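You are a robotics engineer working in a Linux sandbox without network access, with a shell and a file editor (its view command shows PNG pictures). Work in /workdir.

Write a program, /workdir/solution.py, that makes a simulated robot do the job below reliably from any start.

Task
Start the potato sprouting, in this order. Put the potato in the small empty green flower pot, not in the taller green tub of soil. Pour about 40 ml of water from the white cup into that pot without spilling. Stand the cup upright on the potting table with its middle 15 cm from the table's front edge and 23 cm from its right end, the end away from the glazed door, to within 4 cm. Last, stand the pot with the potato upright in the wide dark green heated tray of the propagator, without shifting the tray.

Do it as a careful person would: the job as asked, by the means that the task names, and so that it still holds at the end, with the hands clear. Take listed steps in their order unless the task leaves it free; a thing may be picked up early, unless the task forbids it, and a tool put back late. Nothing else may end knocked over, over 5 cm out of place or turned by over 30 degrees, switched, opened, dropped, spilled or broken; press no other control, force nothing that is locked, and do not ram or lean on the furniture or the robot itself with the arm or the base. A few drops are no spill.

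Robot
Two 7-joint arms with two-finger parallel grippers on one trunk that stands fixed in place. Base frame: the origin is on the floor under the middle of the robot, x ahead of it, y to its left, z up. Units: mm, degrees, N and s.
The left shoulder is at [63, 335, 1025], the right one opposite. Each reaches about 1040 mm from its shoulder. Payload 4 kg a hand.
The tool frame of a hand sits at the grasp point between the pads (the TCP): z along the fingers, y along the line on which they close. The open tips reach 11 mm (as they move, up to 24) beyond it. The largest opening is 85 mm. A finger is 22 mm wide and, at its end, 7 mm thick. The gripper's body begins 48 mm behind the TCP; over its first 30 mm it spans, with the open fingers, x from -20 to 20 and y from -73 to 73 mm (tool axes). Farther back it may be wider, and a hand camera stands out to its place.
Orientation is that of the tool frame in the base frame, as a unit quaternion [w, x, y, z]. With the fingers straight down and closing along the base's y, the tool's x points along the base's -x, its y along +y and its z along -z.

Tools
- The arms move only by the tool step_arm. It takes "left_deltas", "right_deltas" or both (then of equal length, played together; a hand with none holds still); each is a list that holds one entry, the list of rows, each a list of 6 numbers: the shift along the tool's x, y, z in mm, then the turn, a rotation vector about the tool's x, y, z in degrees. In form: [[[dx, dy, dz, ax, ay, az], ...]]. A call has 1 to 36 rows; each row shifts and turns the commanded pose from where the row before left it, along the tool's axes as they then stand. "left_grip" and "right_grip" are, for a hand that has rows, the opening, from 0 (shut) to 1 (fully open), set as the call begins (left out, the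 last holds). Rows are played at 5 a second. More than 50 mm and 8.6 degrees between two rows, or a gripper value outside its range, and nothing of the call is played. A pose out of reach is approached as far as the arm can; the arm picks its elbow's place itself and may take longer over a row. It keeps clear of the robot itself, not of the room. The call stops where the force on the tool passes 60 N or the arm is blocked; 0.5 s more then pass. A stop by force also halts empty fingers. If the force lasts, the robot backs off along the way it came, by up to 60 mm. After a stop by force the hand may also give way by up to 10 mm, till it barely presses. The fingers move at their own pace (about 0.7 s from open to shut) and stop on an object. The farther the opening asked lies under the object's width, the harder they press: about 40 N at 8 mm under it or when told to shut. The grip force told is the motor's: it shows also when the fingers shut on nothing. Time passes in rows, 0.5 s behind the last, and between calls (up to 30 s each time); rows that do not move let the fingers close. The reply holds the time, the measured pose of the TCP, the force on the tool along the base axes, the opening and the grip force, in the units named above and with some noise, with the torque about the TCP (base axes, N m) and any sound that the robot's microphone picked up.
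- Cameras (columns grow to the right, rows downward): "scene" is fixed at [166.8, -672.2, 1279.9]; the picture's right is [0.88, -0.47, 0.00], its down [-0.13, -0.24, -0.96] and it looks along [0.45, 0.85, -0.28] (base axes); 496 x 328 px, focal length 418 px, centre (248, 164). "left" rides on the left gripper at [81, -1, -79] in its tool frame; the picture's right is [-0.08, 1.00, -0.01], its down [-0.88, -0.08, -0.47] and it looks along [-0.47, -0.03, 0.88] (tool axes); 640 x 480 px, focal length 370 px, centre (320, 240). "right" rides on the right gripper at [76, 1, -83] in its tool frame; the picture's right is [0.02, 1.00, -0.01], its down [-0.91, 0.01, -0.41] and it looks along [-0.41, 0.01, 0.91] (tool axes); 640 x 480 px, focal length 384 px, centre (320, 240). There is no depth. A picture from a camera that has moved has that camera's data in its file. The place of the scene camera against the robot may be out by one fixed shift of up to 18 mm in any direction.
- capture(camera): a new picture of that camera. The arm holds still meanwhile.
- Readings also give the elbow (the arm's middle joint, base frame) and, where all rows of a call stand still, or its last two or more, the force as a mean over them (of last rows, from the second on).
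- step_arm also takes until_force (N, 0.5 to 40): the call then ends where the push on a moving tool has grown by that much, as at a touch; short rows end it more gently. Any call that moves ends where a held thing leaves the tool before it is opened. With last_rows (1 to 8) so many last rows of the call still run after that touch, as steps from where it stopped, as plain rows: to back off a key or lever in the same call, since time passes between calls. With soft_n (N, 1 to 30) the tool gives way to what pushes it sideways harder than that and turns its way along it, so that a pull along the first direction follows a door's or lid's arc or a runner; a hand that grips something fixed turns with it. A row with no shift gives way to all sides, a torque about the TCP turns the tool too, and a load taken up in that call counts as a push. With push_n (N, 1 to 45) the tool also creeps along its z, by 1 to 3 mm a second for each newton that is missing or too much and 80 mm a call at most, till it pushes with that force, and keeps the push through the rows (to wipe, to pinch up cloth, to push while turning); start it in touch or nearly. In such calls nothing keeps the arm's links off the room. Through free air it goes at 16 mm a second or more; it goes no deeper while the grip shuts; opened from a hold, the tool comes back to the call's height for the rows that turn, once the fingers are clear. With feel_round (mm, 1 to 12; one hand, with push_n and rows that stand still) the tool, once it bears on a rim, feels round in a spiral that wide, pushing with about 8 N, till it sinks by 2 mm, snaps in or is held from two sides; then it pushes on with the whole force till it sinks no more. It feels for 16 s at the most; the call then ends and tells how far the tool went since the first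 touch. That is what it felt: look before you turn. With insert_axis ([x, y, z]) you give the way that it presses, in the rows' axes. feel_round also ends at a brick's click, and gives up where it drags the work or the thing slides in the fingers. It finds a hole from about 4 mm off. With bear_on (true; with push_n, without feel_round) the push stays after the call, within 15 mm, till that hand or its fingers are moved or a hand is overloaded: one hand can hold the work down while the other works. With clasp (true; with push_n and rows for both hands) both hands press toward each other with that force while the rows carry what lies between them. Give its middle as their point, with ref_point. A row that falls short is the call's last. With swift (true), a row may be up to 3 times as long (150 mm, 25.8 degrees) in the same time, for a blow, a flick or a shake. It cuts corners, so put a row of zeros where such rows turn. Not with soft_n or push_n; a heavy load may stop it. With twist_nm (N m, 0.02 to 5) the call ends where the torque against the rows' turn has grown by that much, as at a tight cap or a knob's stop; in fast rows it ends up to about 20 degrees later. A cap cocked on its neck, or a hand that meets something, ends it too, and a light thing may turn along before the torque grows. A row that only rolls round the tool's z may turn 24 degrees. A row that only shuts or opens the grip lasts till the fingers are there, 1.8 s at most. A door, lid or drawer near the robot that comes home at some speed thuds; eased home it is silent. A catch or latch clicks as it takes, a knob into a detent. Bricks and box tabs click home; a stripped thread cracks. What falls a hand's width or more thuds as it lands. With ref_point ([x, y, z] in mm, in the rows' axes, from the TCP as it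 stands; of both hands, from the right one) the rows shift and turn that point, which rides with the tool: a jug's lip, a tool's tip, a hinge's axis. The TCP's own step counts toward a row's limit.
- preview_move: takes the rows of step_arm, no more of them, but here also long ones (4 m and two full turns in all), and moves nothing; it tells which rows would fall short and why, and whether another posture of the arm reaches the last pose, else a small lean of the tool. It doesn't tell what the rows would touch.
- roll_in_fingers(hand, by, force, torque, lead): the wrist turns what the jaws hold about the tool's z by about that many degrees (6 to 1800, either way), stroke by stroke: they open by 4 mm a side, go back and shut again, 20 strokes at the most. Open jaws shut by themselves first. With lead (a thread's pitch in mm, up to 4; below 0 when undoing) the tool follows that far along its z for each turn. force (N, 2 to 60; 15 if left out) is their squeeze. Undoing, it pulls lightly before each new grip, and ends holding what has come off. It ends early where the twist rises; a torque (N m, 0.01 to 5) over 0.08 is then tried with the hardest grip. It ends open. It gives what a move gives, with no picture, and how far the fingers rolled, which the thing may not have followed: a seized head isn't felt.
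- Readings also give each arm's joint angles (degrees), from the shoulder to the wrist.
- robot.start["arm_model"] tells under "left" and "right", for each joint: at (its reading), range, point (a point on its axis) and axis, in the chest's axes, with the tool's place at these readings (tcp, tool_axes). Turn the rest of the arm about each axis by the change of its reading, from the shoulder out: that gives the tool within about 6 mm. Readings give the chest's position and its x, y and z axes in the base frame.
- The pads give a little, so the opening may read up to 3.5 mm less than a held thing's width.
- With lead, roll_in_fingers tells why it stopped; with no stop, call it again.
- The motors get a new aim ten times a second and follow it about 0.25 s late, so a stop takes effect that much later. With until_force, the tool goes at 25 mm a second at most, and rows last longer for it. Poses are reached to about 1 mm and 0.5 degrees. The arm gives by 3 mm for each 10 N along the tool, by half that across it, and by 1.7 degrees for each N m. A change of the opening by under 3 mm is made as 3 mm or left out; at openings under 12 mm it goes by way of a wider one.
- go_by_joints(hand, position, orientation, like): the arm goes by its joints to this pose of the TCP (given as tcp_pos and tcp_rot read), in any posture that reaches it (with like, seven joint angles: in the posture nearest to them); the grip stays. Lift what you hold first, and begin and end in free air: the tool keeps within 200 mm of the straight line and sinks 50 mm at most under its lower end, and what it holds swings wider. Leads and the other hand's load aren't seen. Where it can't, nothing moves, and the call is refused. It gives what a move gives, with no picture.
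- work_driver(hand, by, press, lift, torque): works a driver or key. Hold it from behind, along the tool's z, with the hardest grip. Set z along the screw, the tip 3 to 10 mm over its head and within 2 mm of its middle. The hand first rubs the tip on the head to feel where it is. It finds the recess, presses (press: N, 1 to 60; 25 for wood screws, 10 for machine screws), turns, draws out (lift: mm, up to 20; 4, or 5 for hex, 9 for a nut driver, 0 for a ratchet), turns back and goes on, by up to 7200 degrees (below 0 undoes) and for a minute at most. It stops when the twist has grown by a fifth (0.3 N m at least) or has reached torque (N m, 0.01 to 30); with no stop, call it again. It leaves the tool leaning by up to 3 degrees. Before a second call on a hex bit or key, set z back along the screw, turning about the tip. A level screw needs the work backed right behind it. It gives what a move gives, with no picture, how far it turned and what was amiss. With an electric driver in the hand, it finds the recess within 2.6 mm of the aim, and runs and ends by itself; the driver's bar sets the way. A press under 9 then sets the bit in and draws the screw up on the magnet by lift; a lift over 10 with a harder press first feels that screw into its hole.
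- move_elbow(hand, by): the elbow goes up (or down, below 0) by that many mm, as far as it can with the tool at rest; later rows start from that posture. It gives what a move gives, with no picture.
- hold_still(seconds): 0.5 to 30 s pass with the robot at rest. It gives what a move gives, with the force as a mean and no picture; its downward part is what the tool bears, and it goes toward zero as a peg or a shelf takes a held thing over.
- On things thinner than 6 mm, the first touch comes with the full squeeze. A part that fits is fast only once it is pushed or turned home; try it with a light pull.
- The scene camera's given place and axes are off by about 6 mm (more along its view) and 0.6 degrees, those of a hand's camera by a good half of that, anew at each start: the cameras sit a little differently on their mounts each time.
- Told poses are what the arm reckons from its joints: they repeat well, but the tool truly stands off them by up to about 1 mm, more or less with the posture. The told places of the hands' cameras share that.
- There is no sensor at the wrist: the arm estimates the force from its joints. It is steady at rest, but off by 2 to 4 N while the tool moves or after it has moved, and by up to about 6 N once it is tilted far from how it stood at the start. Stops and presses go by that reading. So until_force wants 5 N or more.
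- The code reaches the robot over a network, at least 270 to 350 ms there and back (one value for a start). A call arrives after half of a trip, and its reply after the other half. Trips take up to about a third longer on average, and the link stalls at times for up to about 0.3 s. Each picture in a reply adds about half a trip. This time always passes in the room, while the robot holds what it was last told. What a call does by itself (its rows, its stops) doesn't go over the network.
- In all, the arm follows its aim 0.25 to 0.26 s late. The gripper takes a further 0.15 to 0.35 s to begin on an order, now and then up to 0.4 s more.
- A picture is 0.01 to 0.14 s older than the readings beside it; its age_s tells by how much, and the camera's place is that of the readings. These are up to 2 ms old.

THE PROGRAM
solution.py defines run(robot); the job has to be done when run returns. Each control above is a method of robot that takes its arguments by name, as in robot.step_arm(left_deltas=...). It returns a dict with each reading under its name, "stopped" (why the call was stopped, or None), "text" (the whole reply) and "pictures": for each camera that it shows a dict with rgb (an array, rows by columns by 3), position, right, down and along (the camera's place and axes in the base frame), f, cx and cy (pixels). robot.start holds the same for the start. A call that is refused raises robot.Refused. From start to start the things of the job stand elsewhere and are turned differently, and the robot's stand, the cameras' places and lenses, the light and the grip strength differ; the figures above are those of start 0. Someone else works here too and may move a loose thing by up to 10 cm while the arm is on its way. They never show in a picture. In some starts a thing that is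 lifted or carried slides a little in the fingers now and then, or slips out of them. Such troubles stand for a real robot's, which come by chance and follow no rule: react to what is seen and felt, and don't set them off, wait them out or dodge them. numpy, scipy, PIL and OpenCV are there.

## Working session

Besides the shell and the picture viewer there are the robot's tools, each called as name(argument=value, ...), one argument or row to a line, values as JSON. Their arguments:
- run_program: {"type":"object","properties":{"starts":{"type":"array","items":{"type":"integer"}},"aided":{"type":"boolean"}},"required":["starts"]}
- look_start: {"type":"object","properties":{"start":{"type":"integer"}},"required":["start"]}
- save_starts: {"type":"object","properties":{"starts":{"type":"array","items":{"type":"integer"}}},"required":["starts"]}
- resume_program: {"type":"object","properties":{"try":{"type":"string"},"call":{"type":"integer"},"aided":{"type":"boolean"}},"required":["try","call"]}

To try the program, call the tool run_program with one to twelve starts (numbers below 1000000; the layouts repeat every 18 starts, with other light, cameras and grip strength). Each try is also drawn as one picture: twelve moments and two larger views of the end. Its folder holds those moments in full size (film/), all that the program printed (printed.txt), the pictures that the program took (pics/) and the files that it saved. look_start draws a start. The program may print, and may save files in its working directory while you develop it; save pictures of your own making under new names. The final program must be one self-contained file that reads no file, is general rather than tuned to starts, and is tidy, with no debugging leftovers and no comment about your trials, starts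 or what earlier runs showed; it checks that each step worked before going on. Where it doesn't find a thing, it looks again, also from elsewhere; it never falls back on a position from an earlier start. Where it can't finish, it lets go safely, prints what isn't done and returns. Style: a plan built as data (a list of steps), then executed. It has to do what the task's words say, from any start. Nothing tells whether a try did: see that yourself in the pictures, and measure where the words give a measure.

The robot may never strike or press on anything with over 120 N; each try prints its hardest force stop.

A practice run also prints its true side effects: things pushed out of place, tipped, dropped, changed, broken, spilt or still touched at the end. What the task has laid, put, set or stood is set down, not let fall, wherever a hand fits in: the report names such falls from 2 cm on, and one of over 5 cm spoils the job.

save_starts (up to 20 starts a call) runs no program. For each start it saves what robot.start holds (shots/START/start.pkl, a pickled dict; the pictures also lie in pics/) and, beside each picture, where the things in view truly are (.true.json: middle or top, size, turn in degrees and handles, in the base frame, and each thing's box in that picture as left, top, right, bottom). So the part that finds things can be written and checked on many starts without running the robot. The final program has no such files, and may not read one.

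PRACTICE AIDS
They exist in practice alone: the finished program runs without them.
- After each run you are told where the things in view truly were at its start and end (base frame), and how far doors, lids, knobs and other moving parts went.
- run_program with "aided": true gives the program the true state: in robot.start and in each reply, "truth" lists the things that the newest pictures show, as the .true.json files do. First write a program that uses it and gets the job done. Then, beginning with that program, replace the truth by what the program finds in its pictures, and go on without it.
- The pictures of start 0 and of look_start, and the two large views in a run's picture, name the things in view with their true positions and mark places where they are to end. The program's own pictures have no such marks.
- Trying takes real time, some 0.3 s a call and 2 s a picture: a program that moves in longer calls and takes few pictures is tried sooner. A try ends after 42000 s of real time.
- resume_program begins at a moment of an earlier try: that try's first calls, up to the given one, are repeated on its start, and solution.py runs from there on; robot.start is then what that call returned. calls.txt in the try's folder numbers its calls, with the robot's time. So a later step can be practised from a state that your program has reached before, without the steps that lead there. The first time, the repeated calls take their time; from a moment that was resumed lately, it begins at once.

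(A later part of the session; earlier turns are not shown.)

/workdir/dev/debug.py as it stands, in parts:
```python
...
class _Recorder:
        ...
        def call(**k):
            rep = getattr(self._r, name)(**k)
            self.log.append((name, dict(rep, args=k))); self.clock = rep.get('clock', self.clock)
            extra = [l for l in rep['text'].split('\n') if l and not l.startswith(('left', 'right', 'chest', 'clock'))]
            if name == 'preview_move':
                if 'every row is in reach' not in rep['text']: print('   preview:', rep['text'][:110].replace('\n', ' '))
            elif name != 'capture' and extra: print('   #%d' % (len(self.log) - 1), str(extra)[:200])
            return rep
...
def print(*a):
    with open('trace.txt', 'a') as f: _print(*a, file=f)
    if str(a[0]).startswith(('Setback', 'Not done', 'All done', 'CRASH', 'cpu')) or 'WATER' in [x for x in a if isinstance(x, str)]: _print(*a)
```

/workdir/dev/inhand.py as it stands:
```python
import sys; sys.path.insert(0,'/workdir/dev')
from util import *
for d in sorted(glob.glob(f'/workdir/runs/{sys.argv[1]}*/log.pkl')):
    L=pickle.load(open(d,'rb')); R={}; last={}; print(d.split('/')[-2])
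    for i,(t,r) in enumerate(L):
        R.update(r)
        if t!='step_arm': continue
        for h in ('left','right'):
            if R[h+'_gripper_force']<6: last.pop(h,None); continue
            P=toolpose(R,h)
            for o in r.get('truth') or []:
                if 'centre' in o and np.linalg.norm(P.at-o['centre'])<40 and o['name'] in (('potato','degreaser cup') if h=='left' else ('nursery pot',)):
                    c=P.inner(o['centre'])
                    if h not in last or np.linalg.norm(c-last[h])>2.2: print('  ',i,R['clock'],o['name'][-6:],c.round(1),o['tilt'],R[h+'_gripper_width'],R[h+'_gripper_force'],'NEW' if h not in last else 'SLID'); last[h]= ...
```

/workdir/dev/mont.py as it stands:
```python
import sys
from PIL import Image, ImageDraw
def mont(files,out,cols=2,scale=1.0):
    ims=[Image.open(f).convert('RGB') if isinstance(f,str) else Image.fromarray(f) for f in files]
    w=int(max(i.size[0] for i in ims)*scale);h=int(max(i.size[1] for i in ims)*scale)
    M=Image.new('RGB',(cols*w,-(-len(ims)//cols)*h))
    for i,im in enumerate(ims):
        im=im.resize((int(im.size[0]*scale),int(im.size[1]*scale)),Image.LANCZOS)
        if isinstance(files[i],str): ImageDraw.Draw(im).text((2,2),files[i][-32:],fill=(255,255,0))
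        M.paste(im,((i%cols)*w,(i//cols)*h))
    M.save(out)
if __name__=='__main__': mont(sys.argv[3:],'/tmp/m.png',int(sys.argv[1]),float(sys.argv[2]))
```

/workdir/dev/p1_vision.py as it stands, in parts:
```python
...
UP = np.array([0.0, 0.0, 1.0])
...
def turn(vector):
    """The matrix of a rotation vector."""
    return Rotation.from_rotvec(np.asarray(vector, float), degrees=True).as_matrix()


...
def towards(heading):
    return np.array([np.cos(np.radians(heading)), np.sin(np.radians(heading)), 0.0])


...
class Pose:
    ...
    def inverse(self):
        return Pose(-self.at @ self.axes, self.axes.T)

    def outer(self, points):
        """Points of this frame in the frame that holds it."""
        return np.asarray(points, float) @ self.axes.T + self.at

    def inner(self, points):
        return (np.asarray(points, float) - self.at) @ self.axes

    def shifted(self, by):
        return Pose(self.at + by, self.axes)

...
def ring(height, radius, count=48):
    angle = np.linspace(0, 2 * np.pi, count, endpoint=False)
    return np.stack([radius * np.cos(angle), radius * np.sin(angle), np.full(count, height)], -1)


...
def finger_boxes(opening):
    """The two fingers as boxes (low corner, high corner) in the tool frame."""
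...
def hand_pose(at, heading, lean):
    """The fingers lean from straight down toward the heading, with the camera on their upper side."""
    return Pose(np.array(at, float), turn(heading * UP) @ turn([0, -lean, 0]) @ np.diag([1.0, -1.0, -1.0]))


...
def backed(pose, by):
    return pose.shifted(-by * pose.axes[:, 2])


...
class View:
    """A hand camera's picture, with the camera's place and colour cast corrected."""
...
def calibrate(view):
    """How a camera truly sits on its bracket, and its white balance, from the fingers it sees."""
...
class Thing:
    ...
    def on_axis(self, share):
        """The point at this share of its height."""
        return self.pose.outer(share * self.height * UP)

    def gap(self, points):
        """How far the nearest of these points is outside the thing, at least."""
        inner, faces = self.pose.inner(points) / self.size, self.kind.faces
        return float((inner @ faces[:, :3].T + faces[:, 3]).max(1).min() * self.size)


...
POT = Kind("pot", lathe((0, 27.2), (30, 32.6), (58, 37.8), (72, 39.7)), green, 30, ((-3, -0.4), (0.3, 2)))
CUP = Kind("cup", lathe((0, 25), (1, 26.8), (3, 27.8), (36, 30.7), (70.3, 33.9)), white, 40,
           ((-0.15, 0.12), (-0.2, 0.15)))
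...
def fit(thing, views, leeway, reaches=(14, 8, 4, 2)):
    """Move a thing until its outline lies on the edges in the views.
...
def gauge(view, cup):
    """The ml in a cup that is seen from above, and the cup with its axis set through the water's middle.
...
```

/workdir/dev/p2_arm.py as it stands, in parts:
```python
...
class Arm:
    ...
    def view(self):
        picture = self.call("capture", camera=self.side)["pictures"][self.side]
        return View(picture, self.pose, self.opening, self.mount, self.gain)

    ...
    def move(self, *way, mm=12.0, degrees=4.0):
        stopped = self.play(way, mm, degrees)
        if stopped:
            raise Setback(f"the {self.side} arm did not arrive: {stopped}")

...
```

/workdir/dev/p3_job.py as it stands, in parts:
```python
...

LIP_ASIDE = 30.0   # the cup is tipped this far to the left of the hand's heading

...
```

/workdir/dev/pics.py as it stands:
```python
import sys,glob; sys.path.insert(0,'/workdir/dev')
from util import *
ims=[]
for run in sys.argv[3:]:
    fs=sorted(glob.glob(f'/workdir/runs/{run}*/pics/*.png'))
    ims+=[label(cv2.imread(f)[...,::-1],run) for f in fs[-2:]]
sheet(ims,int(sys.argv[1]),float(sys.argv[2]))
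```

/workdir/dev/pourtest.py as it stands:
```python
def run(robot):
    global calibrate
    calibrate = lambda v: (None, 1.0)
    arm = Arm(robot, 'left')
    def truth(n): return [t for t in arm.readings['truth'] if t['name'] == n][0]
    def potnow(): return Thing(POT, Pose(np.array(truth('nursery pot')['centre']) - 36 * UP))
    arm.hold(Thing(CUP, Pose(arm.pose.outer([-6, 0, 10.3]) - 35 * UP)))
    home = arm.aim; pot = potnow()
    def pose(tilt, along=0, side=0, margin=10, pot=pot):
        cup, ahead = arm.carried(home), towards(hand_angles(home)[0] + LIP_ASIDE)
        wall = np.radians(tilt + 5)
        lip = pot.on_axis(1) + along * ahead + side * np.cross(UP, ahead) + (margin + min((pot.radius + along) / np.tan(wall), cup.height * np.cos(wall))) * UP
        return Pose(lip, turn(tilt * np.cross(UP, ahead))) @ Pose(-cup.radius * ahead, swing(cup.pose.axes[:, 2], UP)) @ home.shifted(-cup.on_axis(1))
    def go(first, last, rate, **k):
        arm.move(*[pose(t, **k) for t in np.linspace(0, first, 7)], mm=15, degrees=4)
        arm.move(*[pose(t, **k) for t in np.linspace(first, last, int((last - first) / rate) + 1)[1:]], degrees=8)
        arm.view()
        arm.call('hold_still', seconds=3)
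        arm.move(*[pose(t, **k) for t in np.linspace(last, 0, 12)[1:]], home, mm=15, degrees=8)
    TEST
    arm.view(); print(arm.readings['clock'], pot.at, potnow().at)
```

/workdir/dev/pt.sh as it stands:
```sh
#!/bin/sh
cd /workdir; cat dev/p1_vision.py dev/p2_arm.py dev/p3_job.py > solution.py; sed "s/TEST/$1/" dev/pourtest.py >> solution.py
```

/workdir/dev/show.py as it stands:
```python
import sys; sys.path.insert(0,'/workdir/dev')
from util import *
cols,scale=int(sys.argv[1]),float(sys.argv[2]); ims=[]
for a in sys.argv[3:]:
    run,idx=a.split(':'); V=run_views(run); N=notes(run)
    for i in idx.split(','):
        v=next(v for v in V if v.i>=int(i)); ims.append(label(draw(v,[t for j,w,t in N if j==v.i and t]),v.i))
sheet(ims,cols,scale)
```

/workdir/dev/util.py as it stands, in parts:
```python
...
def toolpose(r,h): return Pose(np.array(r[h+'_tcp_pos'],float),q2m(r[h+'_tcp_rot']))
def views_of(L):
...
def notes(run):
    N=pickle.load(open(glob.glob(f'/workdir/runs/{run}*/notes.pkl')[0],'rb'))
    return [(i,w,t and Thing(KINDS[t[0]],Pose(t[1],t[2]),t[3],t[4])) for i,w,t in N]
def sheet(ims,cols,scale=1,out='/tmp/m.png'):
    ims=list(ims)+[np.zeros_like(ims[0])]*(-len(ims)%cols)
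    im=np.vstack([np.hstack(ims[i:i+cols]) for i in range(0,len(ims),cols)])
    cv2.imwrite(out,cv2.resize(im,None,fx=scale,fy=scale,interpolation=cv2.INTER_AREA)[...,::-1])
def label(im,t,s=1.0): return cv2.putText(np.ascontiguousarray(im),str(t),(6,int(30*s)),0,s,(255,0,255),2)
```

View /tmp/m.png

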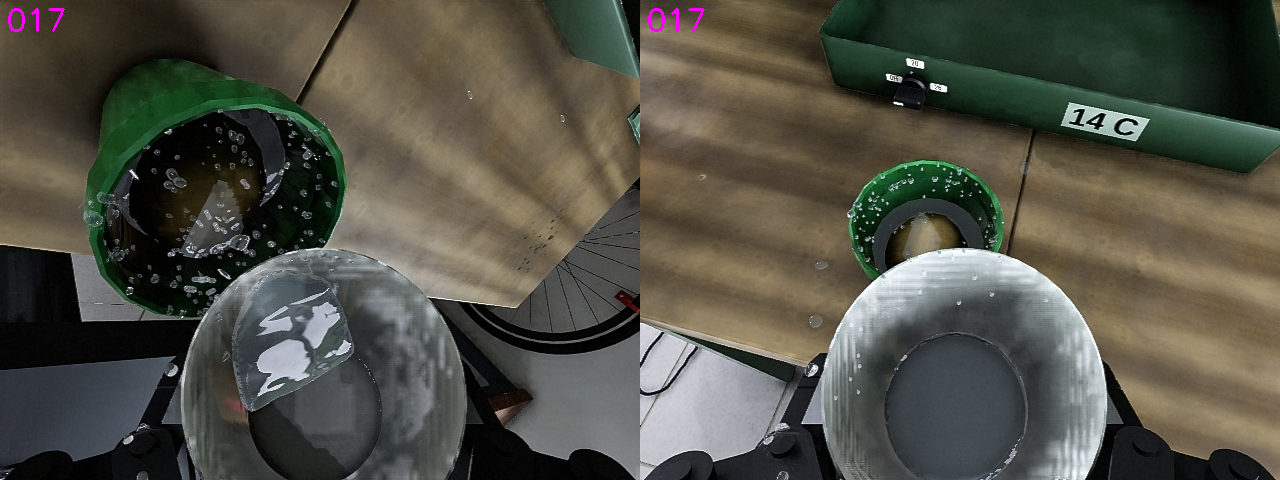

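```bash
cd /workdir && python - <<'E'
s=open('dev/pourtest.py').read()
s=s.replace("""    def go(first, last, rate, **k):""","""    def go(first, last, rate, chunk=99, **k):""")
s=s.replace("""        arm.move(*[pose(t, **k) for t in np.linspace(first, last, int((last - first) / rate) + 1)[1:]], degrees=8)
        arm.view()
""","""        ts = np.linspace(first, last, int((last - first) / rate) + 1)[1:]
        for i in range(0, len(ts), chunk):
            arm.move(*[pose(t, **k) for t in ts[i:i + chunk]], degrees=8)
            arm.view()
""")
s=s.replace("""    arm.view(); print(arm""","""    arm.move(home.shifted([-20, 10, 90])); arm.view(); far = Thing(POT, pot.pose.shifted([-20, -130, 0]))
    arm.move(*[pose(t, pot=far) for t in np.linspace(0, 98, 9)], mm=15, degrees=4); arm.call('hold_still', seconds=3)
    print(arm""")
open('dev/pourtest.py','w').write(s)
E
dev/pt.sh "go(48,72,1.0)"
```

```text
(no output)
```

resume_program(
  try="015_start4",
  call=52,
  aided=true,
)

```text
start 4: the program ran to its end; ended at 125 s after 10 calls; force stops 0; side effects: nursery pot tipped; degreaser cup tipped; spilled 58 ml or g; degreaser cup is still touched; something was spilt; picture: runs/018_start4/film.png
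truly, at the start (base frame, mm): potato middle [514.0, 247.0, 928.0], turned -114.0 degrees; nursery pot middle [506.0, 30.0, 940.0], turned 141.0 degrees; degreaser cup middle [515.0, -138.0, 940.0], turned -93.0 degrees; potting table top top [521.0, -18.0, 904.0], turned -93.0 degrees; propagator tray top [761.0, -31.0, 908.0], turned -93.0 degrees; grow light switch middle [710.0, -159.0, 1247.0], turned to -14.0 degrees (shut -14.0, open 14.0); propagator heat dial middle [645.0, 75.0, 930.0], turned to 0.0 degrees (shut 0.0, open 180.0); clay pot middle [577.0, 353.0, 958.0], turned -125.0 degrees
truly, at the end (base frame, mm): nursery pot middle [605.0, 27.0, 937.0], turned 88.0 degrees; degreaser cup middle [469.0, -117.0, 1009.0], turned -49.0 degrees; potting table top top [521.0, -18.0, 904.0], turned -93.0 degrees; propagator tray top [761.0, -31.0, 908.0], turned -93.0 degrees; propagator heat dial middle [645.0, 75.0, 930.0], turned to 0.0 degrees (shut 0.0, open 180.0); grow light switch middle [710.0, -159.0, 1247.0], turned to -14.0 degrees (shut -14.0, open 14.0); heated propagator middle [771.0, -32.0, 1082.0], turned -93.0 degrees; garden rag middle [740.0, -406.0, 906.0], its own corners [[653.0, -360.0, 905.0], [653.0, -361.0, 907.0], [830.0, -374.0, 907.0], [831.0, -372.0, 905.0]], 57% lying open
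truly, parts that move: grow light switch turns from -14 (shut) to 14 (open) degrees: -14 at the start, -14 to -14 on the way, -14 at the end; propagator heat dial turns from 0 (shut) to 180 (open) degrees: 0 at the start, 0 to 0 on the way, 0 at the end
125.2 [508.  31. 904.] [605.  27. 901.]
```

```bash
cd /workdir && dev/pt.sh "go(48,72,1.0,chunk=1)"
```

```text
(no output)
```

resume_program(
  try="015_start4",
  call=52,
  aided=true,
)

```text
start 4: the program ran to its end; ended at 161 s after 56 calls; force stops 0; side effects: degreaser cup tipped; spilled 20 ml or g; degreaser cup is still touched; something was spilt; picture: runs/019_start4/film.png
truly, at the start (base frame, mm): potato middle [514.0, 247.0, 928.0], turned -114.0 degrees; nursery pot middle [506.0, 30.0, 940.0], turned 141.0 degrees; degreaser cup middle [515.0, -138.0, 940.0], turned -93.0 degrees; potting table top top [521.0, -18.0, 904.0], turned -93.0 degrees; propagator tray top [761.0, -31.0, 908.0], turned -93.0 degrees; grow light switch middle [710.0, -159.0, 1247.0], turned to -14.0 degrees (shut -14.0, open 14.0); propagator heat dial middle [645.0, 75.0, 930.0], turned to 0.0 degrees (shut 0.0, open 180.0); clay pot middle [577.0, 353.0, 958.0], turned -125.0 degrees
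truly, at the end (base frame, mm): nursery pot middle [508.0, 31.0, 940.0], turned 143.0 degrees; degreaser cup middle [469.0, -117.0, 1009.0], turned -49.0 degrees; propagator tray top [761.0, -31.0, 908.0], turned -93.0 degrees; propagator heat dial middle [645.0, 75.0, 930.0], turned to 0.0 degrees (shut 0.0, open 180.0); grow light switch middle [710.0, -159.0, 1247.0], turned to -14.0 degrees (shut -14.0, open 14.0); heated propagator middle [771.0, -32.0, 1082.0], turned -93.0 degrees; garden rag middle [740.0, -406.0, 906.0], its own corners [[653.0, -360.0, 905.0], [653.0, -361.0, 907.0], [830.0, -374.0, 907.0], [831.0, -372.0, 905.0]], 57% lying open
truly, parts that move: grow light switch turns from -14 (shut) to 14 (open) degrees: -14 at the start, -14 to -14 on the way, -14 at the end; propagator heat dial turns from 0 (shut) to 180 (open) degrees: 0 at the start, 0 to 0 on the way, 0 at the end
160.6 [508.  31. 904.] [508.  31. 904.]
```

```bash
cd /workdir && dev/pt.sh "go(48,72,1.0,along=8)"
```

```text
(no output)
```

resume_program(
  try="015_start4",
  call=52,
  aided=true,
)

```text
start 4: the program ran to its end; ended at 125 s after 10 calls; force stops 0; side effects: degreaser cup tipped; spilled 19 ml or g; degreaser cup is still touched; something was spilt; picture: runs/020_start4/film.png
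truly, at the start (base frame, mm): potato middle [514.0, 247.0, 928.0], turned -114.0 degrees; nursery pot middle [506.0, 30.0, 940.0], turned 141.0 degrees; degreaser cup middle [515.0, -138.0, 940.0], turned -93.0 degrees; potting table top top [521.0, -18.0, 904.0], turned -93.0 degrees; propagator tray top [761.0, -31.0, 908.0], turned -93.0 degrees; grow light switch middle [710.0, -159.0, 1247.0], turned to -14.0 degrees (shut -14.0, open 14.0); propagator heat dial middle [645.0, 75.0, 930.0], turned to 0.0 degrees (shut 0.0, open 180.0); clay pot middle [577.0, 353.0, 958.0], turned -125.0 degrees
truly, at the end (base frame, mm): nursery pot middle [508.0, 31.0, 940.0], turned 143.0 degrees; degreaser cup middle [469.0, -117.0, 1009.0], turned -49.0 degrees; propagator tray top [761.0, -31.0, 908.0], turned -93.0 degrees; propagator heat dial middle [645.0, 75.0, 930.0], turned to 0.0 degrees (shut 0.0, open 180.0); grow light switch middle [710.0, -159.0, 1247.0], turned to -14.0 degrees (shut -14.0, open 14.0); heated propagator middle [771.0, -32.0, 1082.0], turned -93.0 degrees; garden rag middle [740.0, -406.0, 906.0], its own corners [[653.0, -360.0, 905.0], [653.0, -361.0, 907.0], [830.0, -374.0, 907.0], [831.0, -372.0, 905.0]], 57% lying open
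truly, parts that move: grow light switch turns from -14 (shut) to 14 (open) degrees: -14 at the start, -14 to -14 on the way, -14 at the end; propagator heat dial turns from 0 (shut) to 180 (open) degrees: 0 at the start, 0 to 0 on the way, 0 at the end
125.2 [508.  31. 904.] [508.  31. 904.]
```

```bash
cd /workdir && dev/pt.sh "go(48,72,1.0,along=-10,margin=6)"
```

```text
(no output)
```

resume_program(
  try="015_start4",
  call=52,
  aided=true,
)

```text
start 4: the program ran to its end; ended at 125 s after 10 calls; force stops 0; side effects: degreaser cup tipped; spilled 17 ml or g; degreaser cup is still touched; something was spilt; picture: runs/021_start4/film.png
truly, at the start (base frame, mm): potato middle [514.0, 247.0, 928.0], turned -114.0 degrees; nursery pot middle [506.0, 30.0, 940.0], turned 141.0 degrees; degreaser cup middle [515.0, -138.0, 940.0], turned -93.0 degrees; potting table top top [521.0, -18.0, 904.0], turned -93.0 degrees; propagator tray top [761.0, -31.0, 908.0], turned -93.0 degrees; grow light switch middle [710.0, -159.0, 1247.0], turned to -14.0 degrees (shut -14.0, open 14.0); propagator heat dial middle [645.0, 75.0, 930.0], turned to 0.0 degrees (shut 0.0, open 180.0); clay pot middle [577.0, 353.0, 958.0], turned -125.0 degrees
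truly, at the end (base frame, mm): nursery pot middle [512.0, 29.0, 940.0], turned 140.0 degrees; degreaser cup middle [469.0, -116.0, 1008.0], turned -49.0 degrees; propagator tray top [761.0, -31.0, 908.0], turned -93.0 degrees; propagator heat dial middle [645.0, 75.0, 930.0], turned to 0.0 degrees (shut 0.0, open 180.0); grow light switch middle [710.0, -159.0, 1247.0], turned to -14.0 degrees (shut -14.0, open 14.0); heated propagator middle [771.0, -32.0, 1082.0], turned -93.0 degrees; garden rag middle [740.0, -406.0, 906.0], its own corners [[653.0, -360.0, 905.0], [653.0, -361.0, 907.0], [830.0, -374.0, 907.0], [831.0, -372.0, 905.0]], 57% lying open
truly, parts that move: grow light switch turns from -14 (shut) to 14 (open) degrees: -14 at the start, -14 to -14 on the way, -14 at the end; propagator heat dial turns from 0 (shut) to 180 (open) degrees: 0 at the start, 0 to 0 on the way, 0 at the end
124.9 [508.  31. 904.] [512.  29. 904.]
```

```bash
cd /workdir && python dev/pics.py 4 0.6 018 019 020 021; cp /tmp/m.png /tmp/m1.png; python dev/show.py 4 0.6 015_start4:58,62,64,66,68,72,77,81; tail -12 runs/018_start4/calls.txt
```

```text
51 88.2 s capture
52 88.8 s capture
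53 93.4 s step_arm
54 99.1 s step_arm
55 99.5 s capture
56 103.6 s hold_still
57 107.7 s step_arm
58 110.2 s step_arm
59 110.5 s capture
60 118.8 s step_arm
61 121.3 s step_arm
62 125.2 s hold_still
```

View /tmp/m1.png

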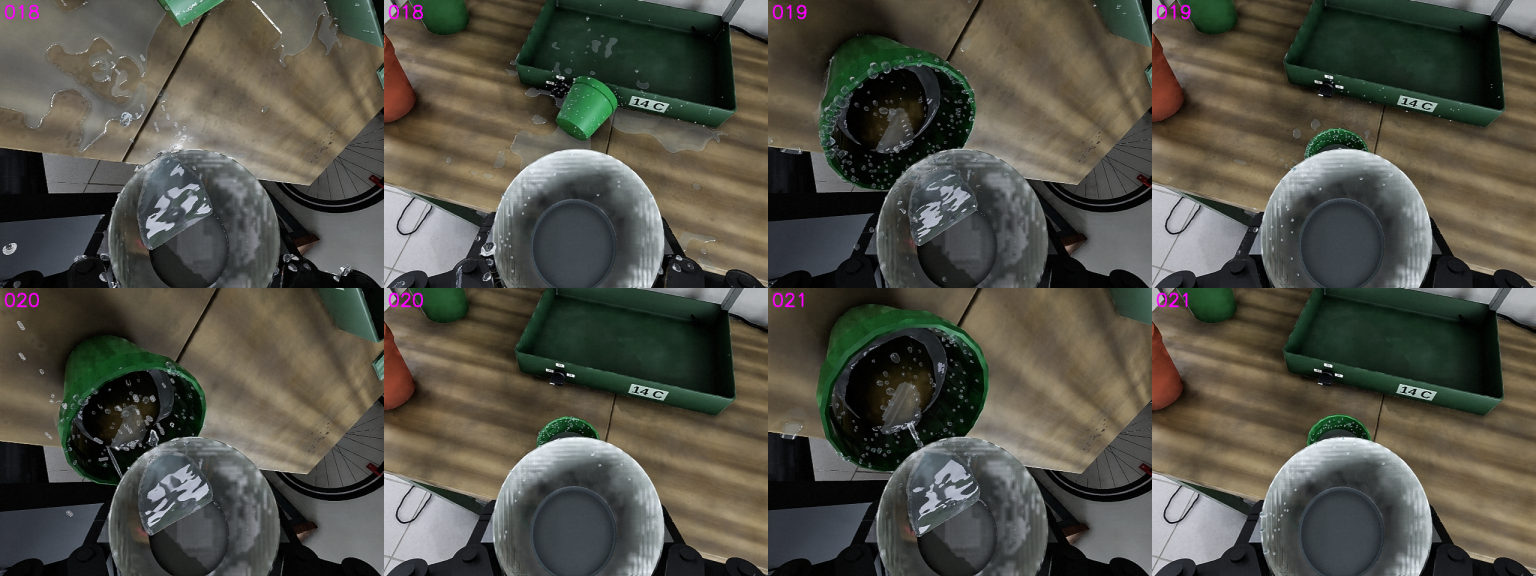

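View /tmp/m.png

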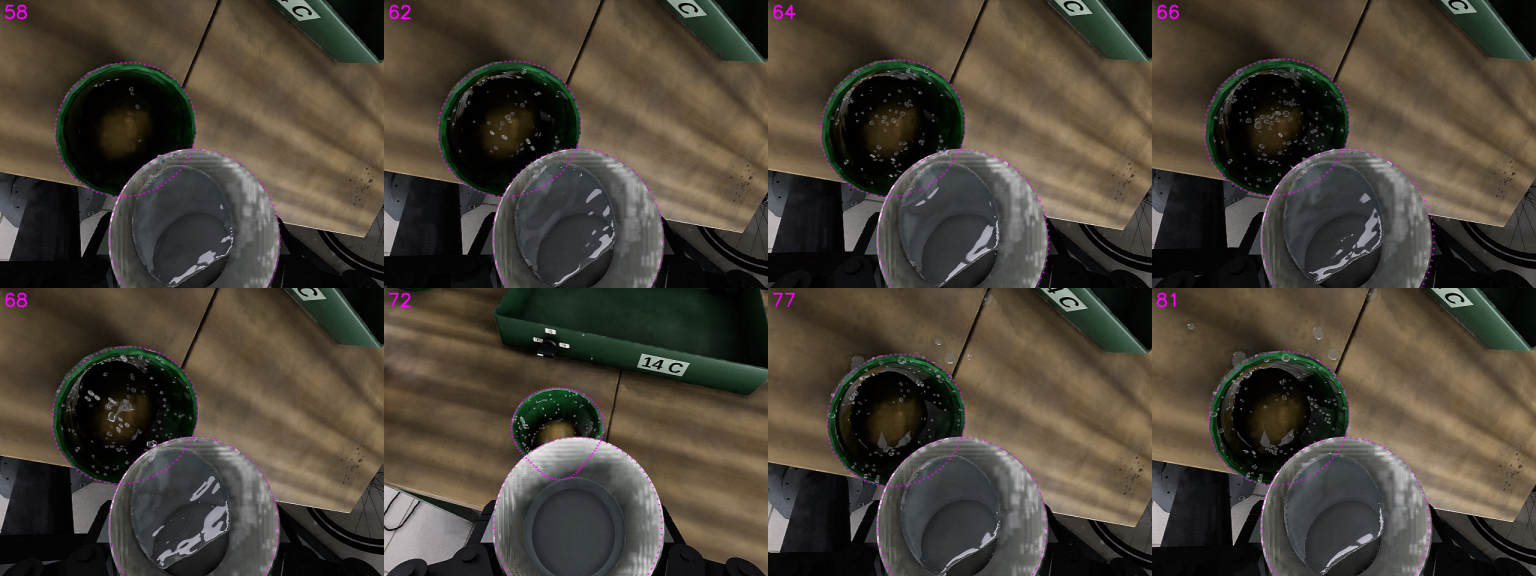

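View /workdir/runs/018_start4/film.png

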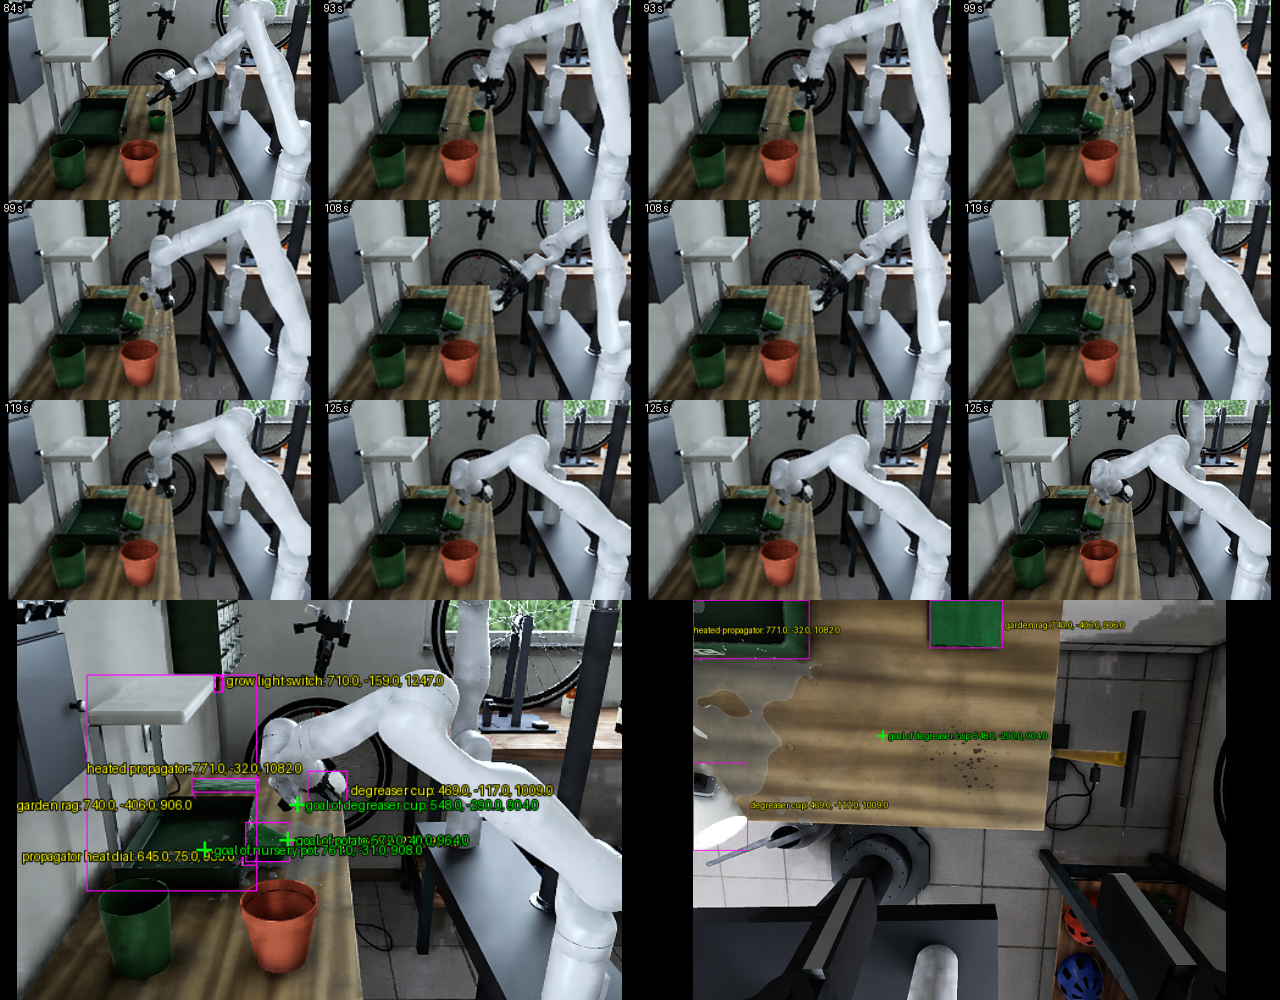

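```bash
cd /workdir && cat > /tmp/a.py <<'E'
import sys; sys.path.insert(0,'/workdir/dev')
from util import *
pot=Thing(POT,Pose(np.zeros(3)))
cup0=Thing(CUP,Pose(np.zeros(3)))
def dense(op):
    return np.vstack([list(product(*np.linspace(l,h,10).T)) for l,h in finger_boxes(op)])
for aside in (30,20):
  for lean in (50,36):
    home=backed(hand_pose(cup0.on_axis(.6),0,lean),4)
    for along,margin in ((0,10),(-10,6)):
        out=[]
        for tilt in (0,20,35,45,55,65,75,85):
            ahead=towards(aside); wall=np.radians(tilt+5)
            lip=pot.on_axis(1)+along*ahead+(margin+min((pot.radius+along)/np.tan(wall),cup0.height*np.cos(wall)))*UP
            T=Pose(lip,turn(tilt*np.cross(UP,ahead)))@Pose(-cup0.radius*ahead-cup0.on_axis(1))
            c=Thing(CUP,T); h=T@home
            out.append((c.gap(ring(72,39.7,200)),pot.gap(h.outer(dense(64)))))
        print(aside,lean,along,margin,np.array(out).T.round(0).tolist())
E
python /tmp/a.py; python dev/inhand.py 015_start4 | tail -12; python - <<'E'
import pickle
L=pickle.load(open('/workdir/runs/015_start4/log.pkl','rb'))
print([t for t in L[52][1]['truth'] if 'cup' in t['name'] or 'nurs' in t['name']or 'potato' in t['name']])
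E
```

```text
30 50 0 10 [[10.0, 12.0, 7.0, 8.0, 9.0, 10.0, 10.0, 10.0], [34.0, 35.0, 26.0, 19.0, 15.0, 11.0, 8.0, 6.0]]
30 50 -10 6 [[6.0, 7.0, 4.0, 5.0, 5.0, 6.0, 6.0, 6.0], [30.0, 30.0, 12.0, 8.0, 6.0, 3.0, 4.0, 4.0]]
30 36 0 10 [[10.0, 12.0, 7.0, 8.0, 9.0, 10.0, 10.0, 10.0], [34.0, 35.0, 28.0, 19.0, 13.0, 10.0, 8.0, 7.0]]
30 36 -10 6 [[6.0, 7.0, 4.0, 5.0, 5.0, 6.0, 6.0, 6.0], [30.0, 31.0, 13.0, 7.0, 4.0, 5.0, 6.0, 6.0]]
20 50 0 10 [[10.0, 12.0, 7.0, 8.0, 9.0, 10.0, 10.0, 10.0], [34.0, 37.0, 30.0, 23.0, 19.0, 16.0, 13.0, 11.0]]
20 50 -10 6 [[6.0, 7.0, 4.0, 5.0, 5.0, 6.0, 6.0, 6.0], [30.0, 32.0, 15.0, 12.0, 10.0, 8.0, 8.0, 8.0]]
20 36 0 10 [[10.0, 12.0, 7.0, 8.0, 9.0, 10.0, 10.0, 10.0], [34.0, 38.0, 32.0, 23.0, 17.0, 14.0, 13.0, 11.0]]
20 36 -10 6 [[6.0, 7.0, 4.0, 5.0, 5.0, 6.0, 6.0, 6.0], [30.0, 34.0, 16.0, 10.0, 8.0, 9.0, 9.0, 10.0]]
015_start4
   21 42.2 potato [ 0.5 -0.5 14.6] 37 50.4 21.4 NEW
   45 81.1 er cup [-2.7 -4.7  9.7] 0 64.1 25.0 NEW
   50 87.8 er cup [-4.3 -2.5 10.3] 0 64.1 25.2 SLID
   53 95.0 er cup [-3.8  0.   7.4] 50 64.1 24.8 SLID
   69 111.1 er cup [-3.9 -2.5  9.7] 1 64.1 24.8 SLID
   74 120.6 er cup [-3.4  0.   8.2] 50 64.1 25.2 SLID
   116 159.1 er cup [-4.1 -2.6 10.2] 2 64.1 24.3 SLID
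   124 173.1 er cup [-3.  -0.5  7.9] 60 64.1 23.3 SLID
   140 189.1 er cup [-2.7 -3.9 10.7] 3 64.1 23.3 SLID
   146 199.3 er cup [-4.6 -5.  10.4] 1 64.1 23.5 SLID
   164 232.9 ry pot [-6.8 -0.7 16.6] 0 73.1 19.0 NEW
[{'name': 'potato', 'centre': [507.0, 32.0, 936.0], 'size': [65.0, 53.0, 48.0], 'yaw': -1.0, 'tilt': 99, 'foot_top_z': [891.0, 981.0]}, {'name': 'nursery pot', 'centre': [508.0, 31.0, 940.0], 'size': [80.0, 80.0, 72.0], 'yaw': 143.0, 'tilt': 0, 'foot_top_z': [904.0, 976.0]}, {'name': 'degreaser cup', 'centre': [421.0, -1.0, 1022.0], 'size': [68.0, 66.0, 70.0], 'yaw': -53.0, 'tilt': 0, 'foot_top_z': [986.0, 1057.0]}]
```

```bash
cd /workdir && sed -i 's/^LIP_ASIDE = 30.0/LIP_ASIDE = 20.0/' dev/p3_job.py && sed -i 's/home.shifted(\[-20, 10, 90\])/home.shifted([-55, -10, 20])/' dev/pourtest.py && dev/pt.sh "go(48,72,1.0,chunk=3,along=-14,margin=8)"
```

```text
(no output)
```

resume_program(
  try="015_start4",
  call=52,
  aided=true,
)

```text
start 4: the program ran to its end; ended at 135 s after 24 calls; force stops 0; side effects: degreaser cup tipped; spilled 19 ml or g; degreaser cup is still touched; something was spilt; picture: runs/022_start4/film.png
truly, at the start (base frame, mm): potato middle [514.0, 247.0, 928.0], turned -114.0 degrees; nursery pot middle [506.0, 30.0, 940.0], turned 141.0 degrees; degreaser cup middle [515.0, -138.0, 940.0], turned -93.0 degrees; potting table top top [521.0, -18.0, 904.0], turned -93.0 degrees; propagator tray top [761.0, -31.0, 908.0], turned -93.0 degrees; grow light switch middle [710.0, -159.0, 1247.0], turned to -14.0 degrees (shut -14.0, open 14.0); propagator heat dial middle [645.0, 75.0, 930.0], turned to 0.0 degrees (shut 0.0, open 180.0); clay pot middle [577.0, 353.0, 958.0], turned -125.0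 degrees
truly, at the end (base frame, mm): potato middle [507.0, 32.0, 936.0], turned 0.0 degrees; nursery pot middle [508.0, 31.0, 940.0], turned 143.0 degrees; degreaser cup middle [466.0, -112.0, 1010.0], turned -60.0 degrees; potting table top top [521.0, -18.0, 904.0], turned -93.0 degrees; propagator tray top [761.0, -31.0, 908.0], turned -93.0 degrees; propagator heat dial middle [645.0, 75.0, 930.0], turned to 0.0 degrees (shut 0.0, open 180.0); grow light switch middle [710.0, -159.0, 1247.0], turned to -14.0 degrees (shut -14.0, open 14.0); heated propagator middle [771.0, -32.0, 1082.0], turned -93.0 degrees; garden rag middle [740.0, -406.0, 906.0], its own corners [[653.0, -360.0, 905.0], [653.0, -361.0, 907.0], [830.0, -374.0, 907.0], [831.0, -372.0, 905.0]], 57% lying open
truly, parts that move: grow light switch turns from -14 (shut) to 14 (open) degrees: -14 at the start, -14 to -14 on the way, -14 at the end; propagator heat dial turns from 0 (shut) to 180 (open) degrees: 0 at the start, 0 to 0 on the way, 0 at the end
134.7 [508.  31. 904.] [508.  31. 904.]
```

```bash
cd /workdir && dev/pt.sh "go(48,72,1.0,chunk=3,along=-20,margin=8)"
```

```text
(no output)
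```

resume_program(
  try="015_start4",
  call=52,
  aided=true,
)

```text
start 4: the program ran to its end; ended at 134 s after 24 calls; force stops 0; side effects: degreaser cup tipped; spilled 40 ml or g; degreaser cup is still touched; something was spilt; picture: runs/023_start4/film.png
truly, at the start (base frame, mm): potato middle [514.0, 247.0, 928.0], turned -114.0 degrees; nursery pot middle [506.0, 30.0, 940.0], turned 141.0 degrees; degreaser cup middle [515.0, -138.0, 940.0], turned -93.0 degrees; potting table top top [521.0, -18.0, 904.0], turned -93.0 degrees; propagator tray top [761.0, -31.0, 908.0], turned -93.0 degrees; grow light switch middle [710.0, -159.0, 1247.0], turned to -14.0 degrees (shut -14.0, open 14.0); propagator heat dial middle [645.0, 75.0, 930.0], turned to 0.0 degrees (shut 0.0, open 180.0); clay pot middle [577.0, 353.0, 958.0], turned -125.0 degrees
truly, at the end (base frame, mm): potato middle [571.0, 17.0, 936.0], turned -33.0 degrees; nursery pot middle [571.0, 15.0, 940.0], turned 108.0 degrees; degreaser cup middle [466.0, -112.0, 1010.0], turned -60.0 degrees; potting table top top [521.0, -18.0, 904.0], turned -93.0 degrees; propagator tray top [761.0, -31.0, 908.0], turned -93.0 degrees; propagator heat dial middle [645.0, 75.0, 930.0], turned to 0.0 degrees (shut 0.0, open 180.0); grow light switch middle [710.0, -159.0, 1247.0], turned to -14.0 degrees (shut -14.0, open 14.0); heated propagator middle [771.0, -32.0, 1082.0], turned -93.0 degrees; garden rag middle [740.0, -406.0, 906.0], its own corners [[653.0, -360.0, 905.0], [653.0, -361.0, 907.0], [830.0, -374.0, 907.0], [831.0, -372.0, 905.0]], 57% lying open
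truly, parts that move: grow light switch turns from -14 (shut) to 14 (open) degrees: -14 at the start, -14 to -14 on the way, -14 at the end; propagator heat dial turns from 0 (shut) to 180 (open) degrees: 0 at the start, 0 to 0 on the way, 0 at the end
134.0 [508.  31. 904.] [571.  15. 904.]
```

```bash
cd /workdir && dev/pt.sh "go(48,72,1.0,chunk=3,along=-7,margin=8)"
```

```text
(no output)
```

resume_program(
  try="015_start4",
  call=52,
  aided=true,
)

```text
start 4: the program ran to its end; ended at 135 s after 24 calls; force stops 0; side effects: degreaser cup tipped; spilled 17 ml or g; degreaser cup is still touched; something was spilt; picture: runs/024_start4/film.png
truly, at the start (base frame, mm): potato middle [514.0, 247.0, 928.0], turned -114.0 degrees; nursery pot middle [506.0, 30.0, 940.0], turned 141.0 degrees; degreaser cup middle [515.0, -138.0, 940.0], turned -93.0 degrees; potting table top top [521.0, -18.0, 904.0], turned -93.0 degrees; propagator tray top [761.0, -31.0, 908.0], turned -93.0 degrees; grow light switch middle [710.0, -159.0, 1247.0], turned to -14.0 degrees (shut -14.0, open 14.0); propagator heat dial middle [645.0, 75.0, 930.0], turned to 0.0 degrees (shut 0.0, open 180.0); clay pot middle [577.0, 353.0, 958.0], turned -125.0 degrees
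truly, at the end (base frame, mm): potato middle [507.0, 32.0, 936.0], turned -1.0 degrees; nursery pot middle [508.0, 31.0, 940.0], turned 143.0 degrees; degreaser cup middle [465.0, -111.0, 1010.0], turned -60.0 degrees; potting table top top [521.0, -18.0, 904.0], turned -93.0 degrees; propagator tray top [761.0, -31.0, 908.0], turned -93.0 degrees; propagator heat dial middle [645.0, 75.0, 930.0], turned to 0.0 degrees (shut 0.0, open 180.0); grow light switch middle [710.0, -159.0, 1247.0], turned to -14.0 degrees (shut -14.0, open 14.0); heated propagator middle [771.0, -32.0, 1082.0], turned -93.0 degrees; garden rag middle [740.0, -406.0, 906.0], its own corners [[653.0, -360.0, 905.0], [653.0, -361.0, 907.0], [830.0, -374.0, 907.0], [831.0, -372.0, 905.0]], 57% lying open
truly, parts that move: grow light switch turns from -14 (shut) to 14 (open) degrees: -14 at the start, -14 to -14 on the way, -14 at the end; propagator heat dial turns from 0 (shut) to 180 (open) degrees: 0 at the start, 0 to 0 on the way, 0 at the end
134.9 [508.  31. 904.] [508.  31. 904.]
```

```bash
cd /workdir && sed -i 's/fs\[-2:\]/(fs[-6],fs[-2],fs[-1])/' dev/pics.py && python dev/pics.py 3 0.8 022 023 024
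```

```text
(no output)
```

View /tmp/m.png

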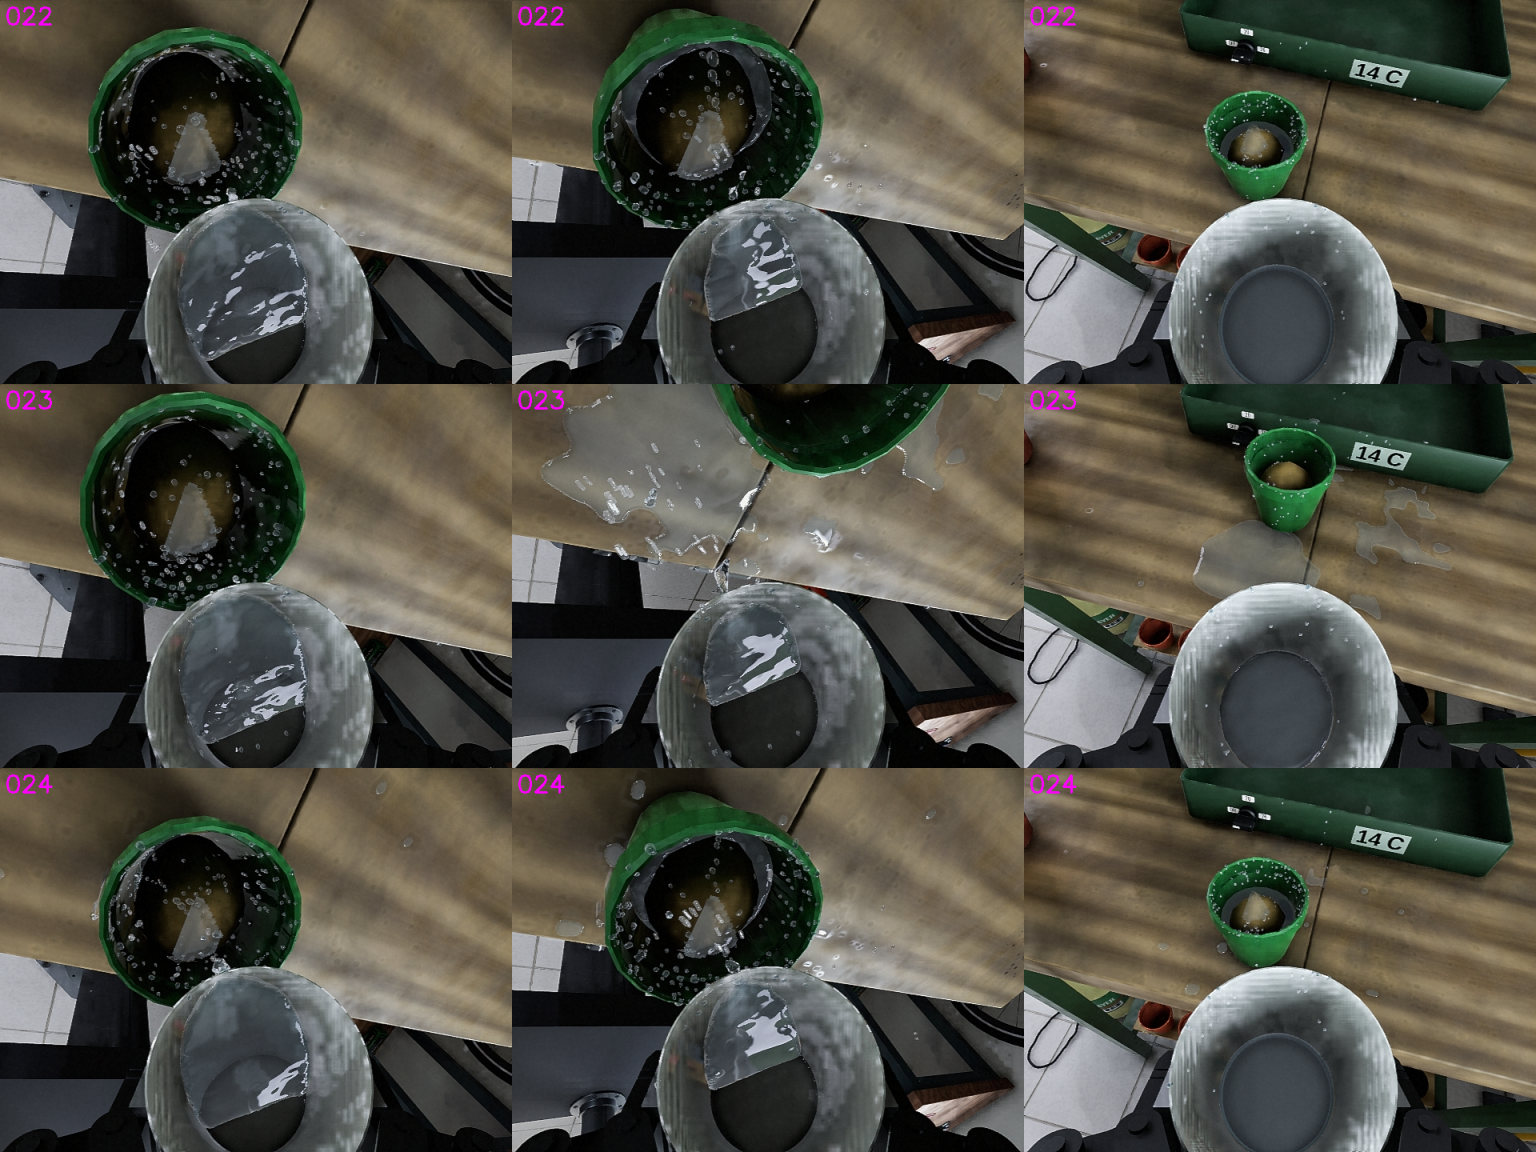

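```bash
cd /workdir && cat > dev/rem.py <<'E'
import sys,glob; sys.path.insert(0,'/workdir/dev')
from util import *
L=pickle.load(open(glob.glob(f'/workdir/runs/{sys.argv[1]}*/log.pkl')[0],'rb'))
r=L[0][1]; v0=View(r['pictures']['left'],toolpose(r,'left'),85); cal=calibrate(v0); rel=v0.camera.inverse()@v0.tool
V={v.i:v for v in views_of(L)}; i,w,c=next(n for n in notes(sys.argv[1]) if n[1]=='water'); inh=V[i].tool.inverse()@c.pose
for run in sys.argv[2:]:
    f=sorted(glob.glob(f'/workdir/runs/{run}*/pics/*.png'))[-1]; p=json.load(open(f[:-3]+'json')); p['rgb']=cv2.imread(f)[...,::-1]
    p.setdefault('f',v0.focal); p.setdefault('cx',320); p.setdefault('cy',240)
    tool=View(p,v0.tool,85).camera@rel; v=View(p,tool,64,*cal)
    cup=fit(replace(c,pose=tool@inh),[v],[12,12,12,0,0,0,0]); ml,c2=gauge(v,cup)
    print(run,round(ml,1),round(c2.pose.tilt,1),tool.inner(cup.on_axis(.5)),cup.size)
E
python dev/rem.py 015_start4 017 019 020 021 022 023 024
```

```text
017 14.1 1.2 [-6.4   0.09  9.72] 0.9973663561692893
019 18.9 0.0 [-6.32  0.1   9.64] 0.9973663561692893
020 20.4 0.6 [-6.39  0.08  9.73] 0.9973663561692893
021 18.0 0.7 [-6.39  0.11  9.72] 0.9973663561692893
022 18.9 0.7 [-6.36  0.09  9.66] 0.9973663561692893
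023 11.9 0.7 [-6.36  0.09  9.66] 0.9973663561692893
024 16.9 0.6 [-6.37  0.09  9.72] 0.9973663561692893
```

```bash
cd /workdir && python - <<'E'
import sys,glob; sys.path.insert(0,'/workdir/dev')
from util import *
fs=sorted(glob.glob('runs/019*/pics/*.png'))[-25:-1]
sheet([label(cv2.imread(f)[80:480,60:480,::-1],49+i) for i,f in enumerate(fs)],6,0.68)
E
```

```text
(no output)
```

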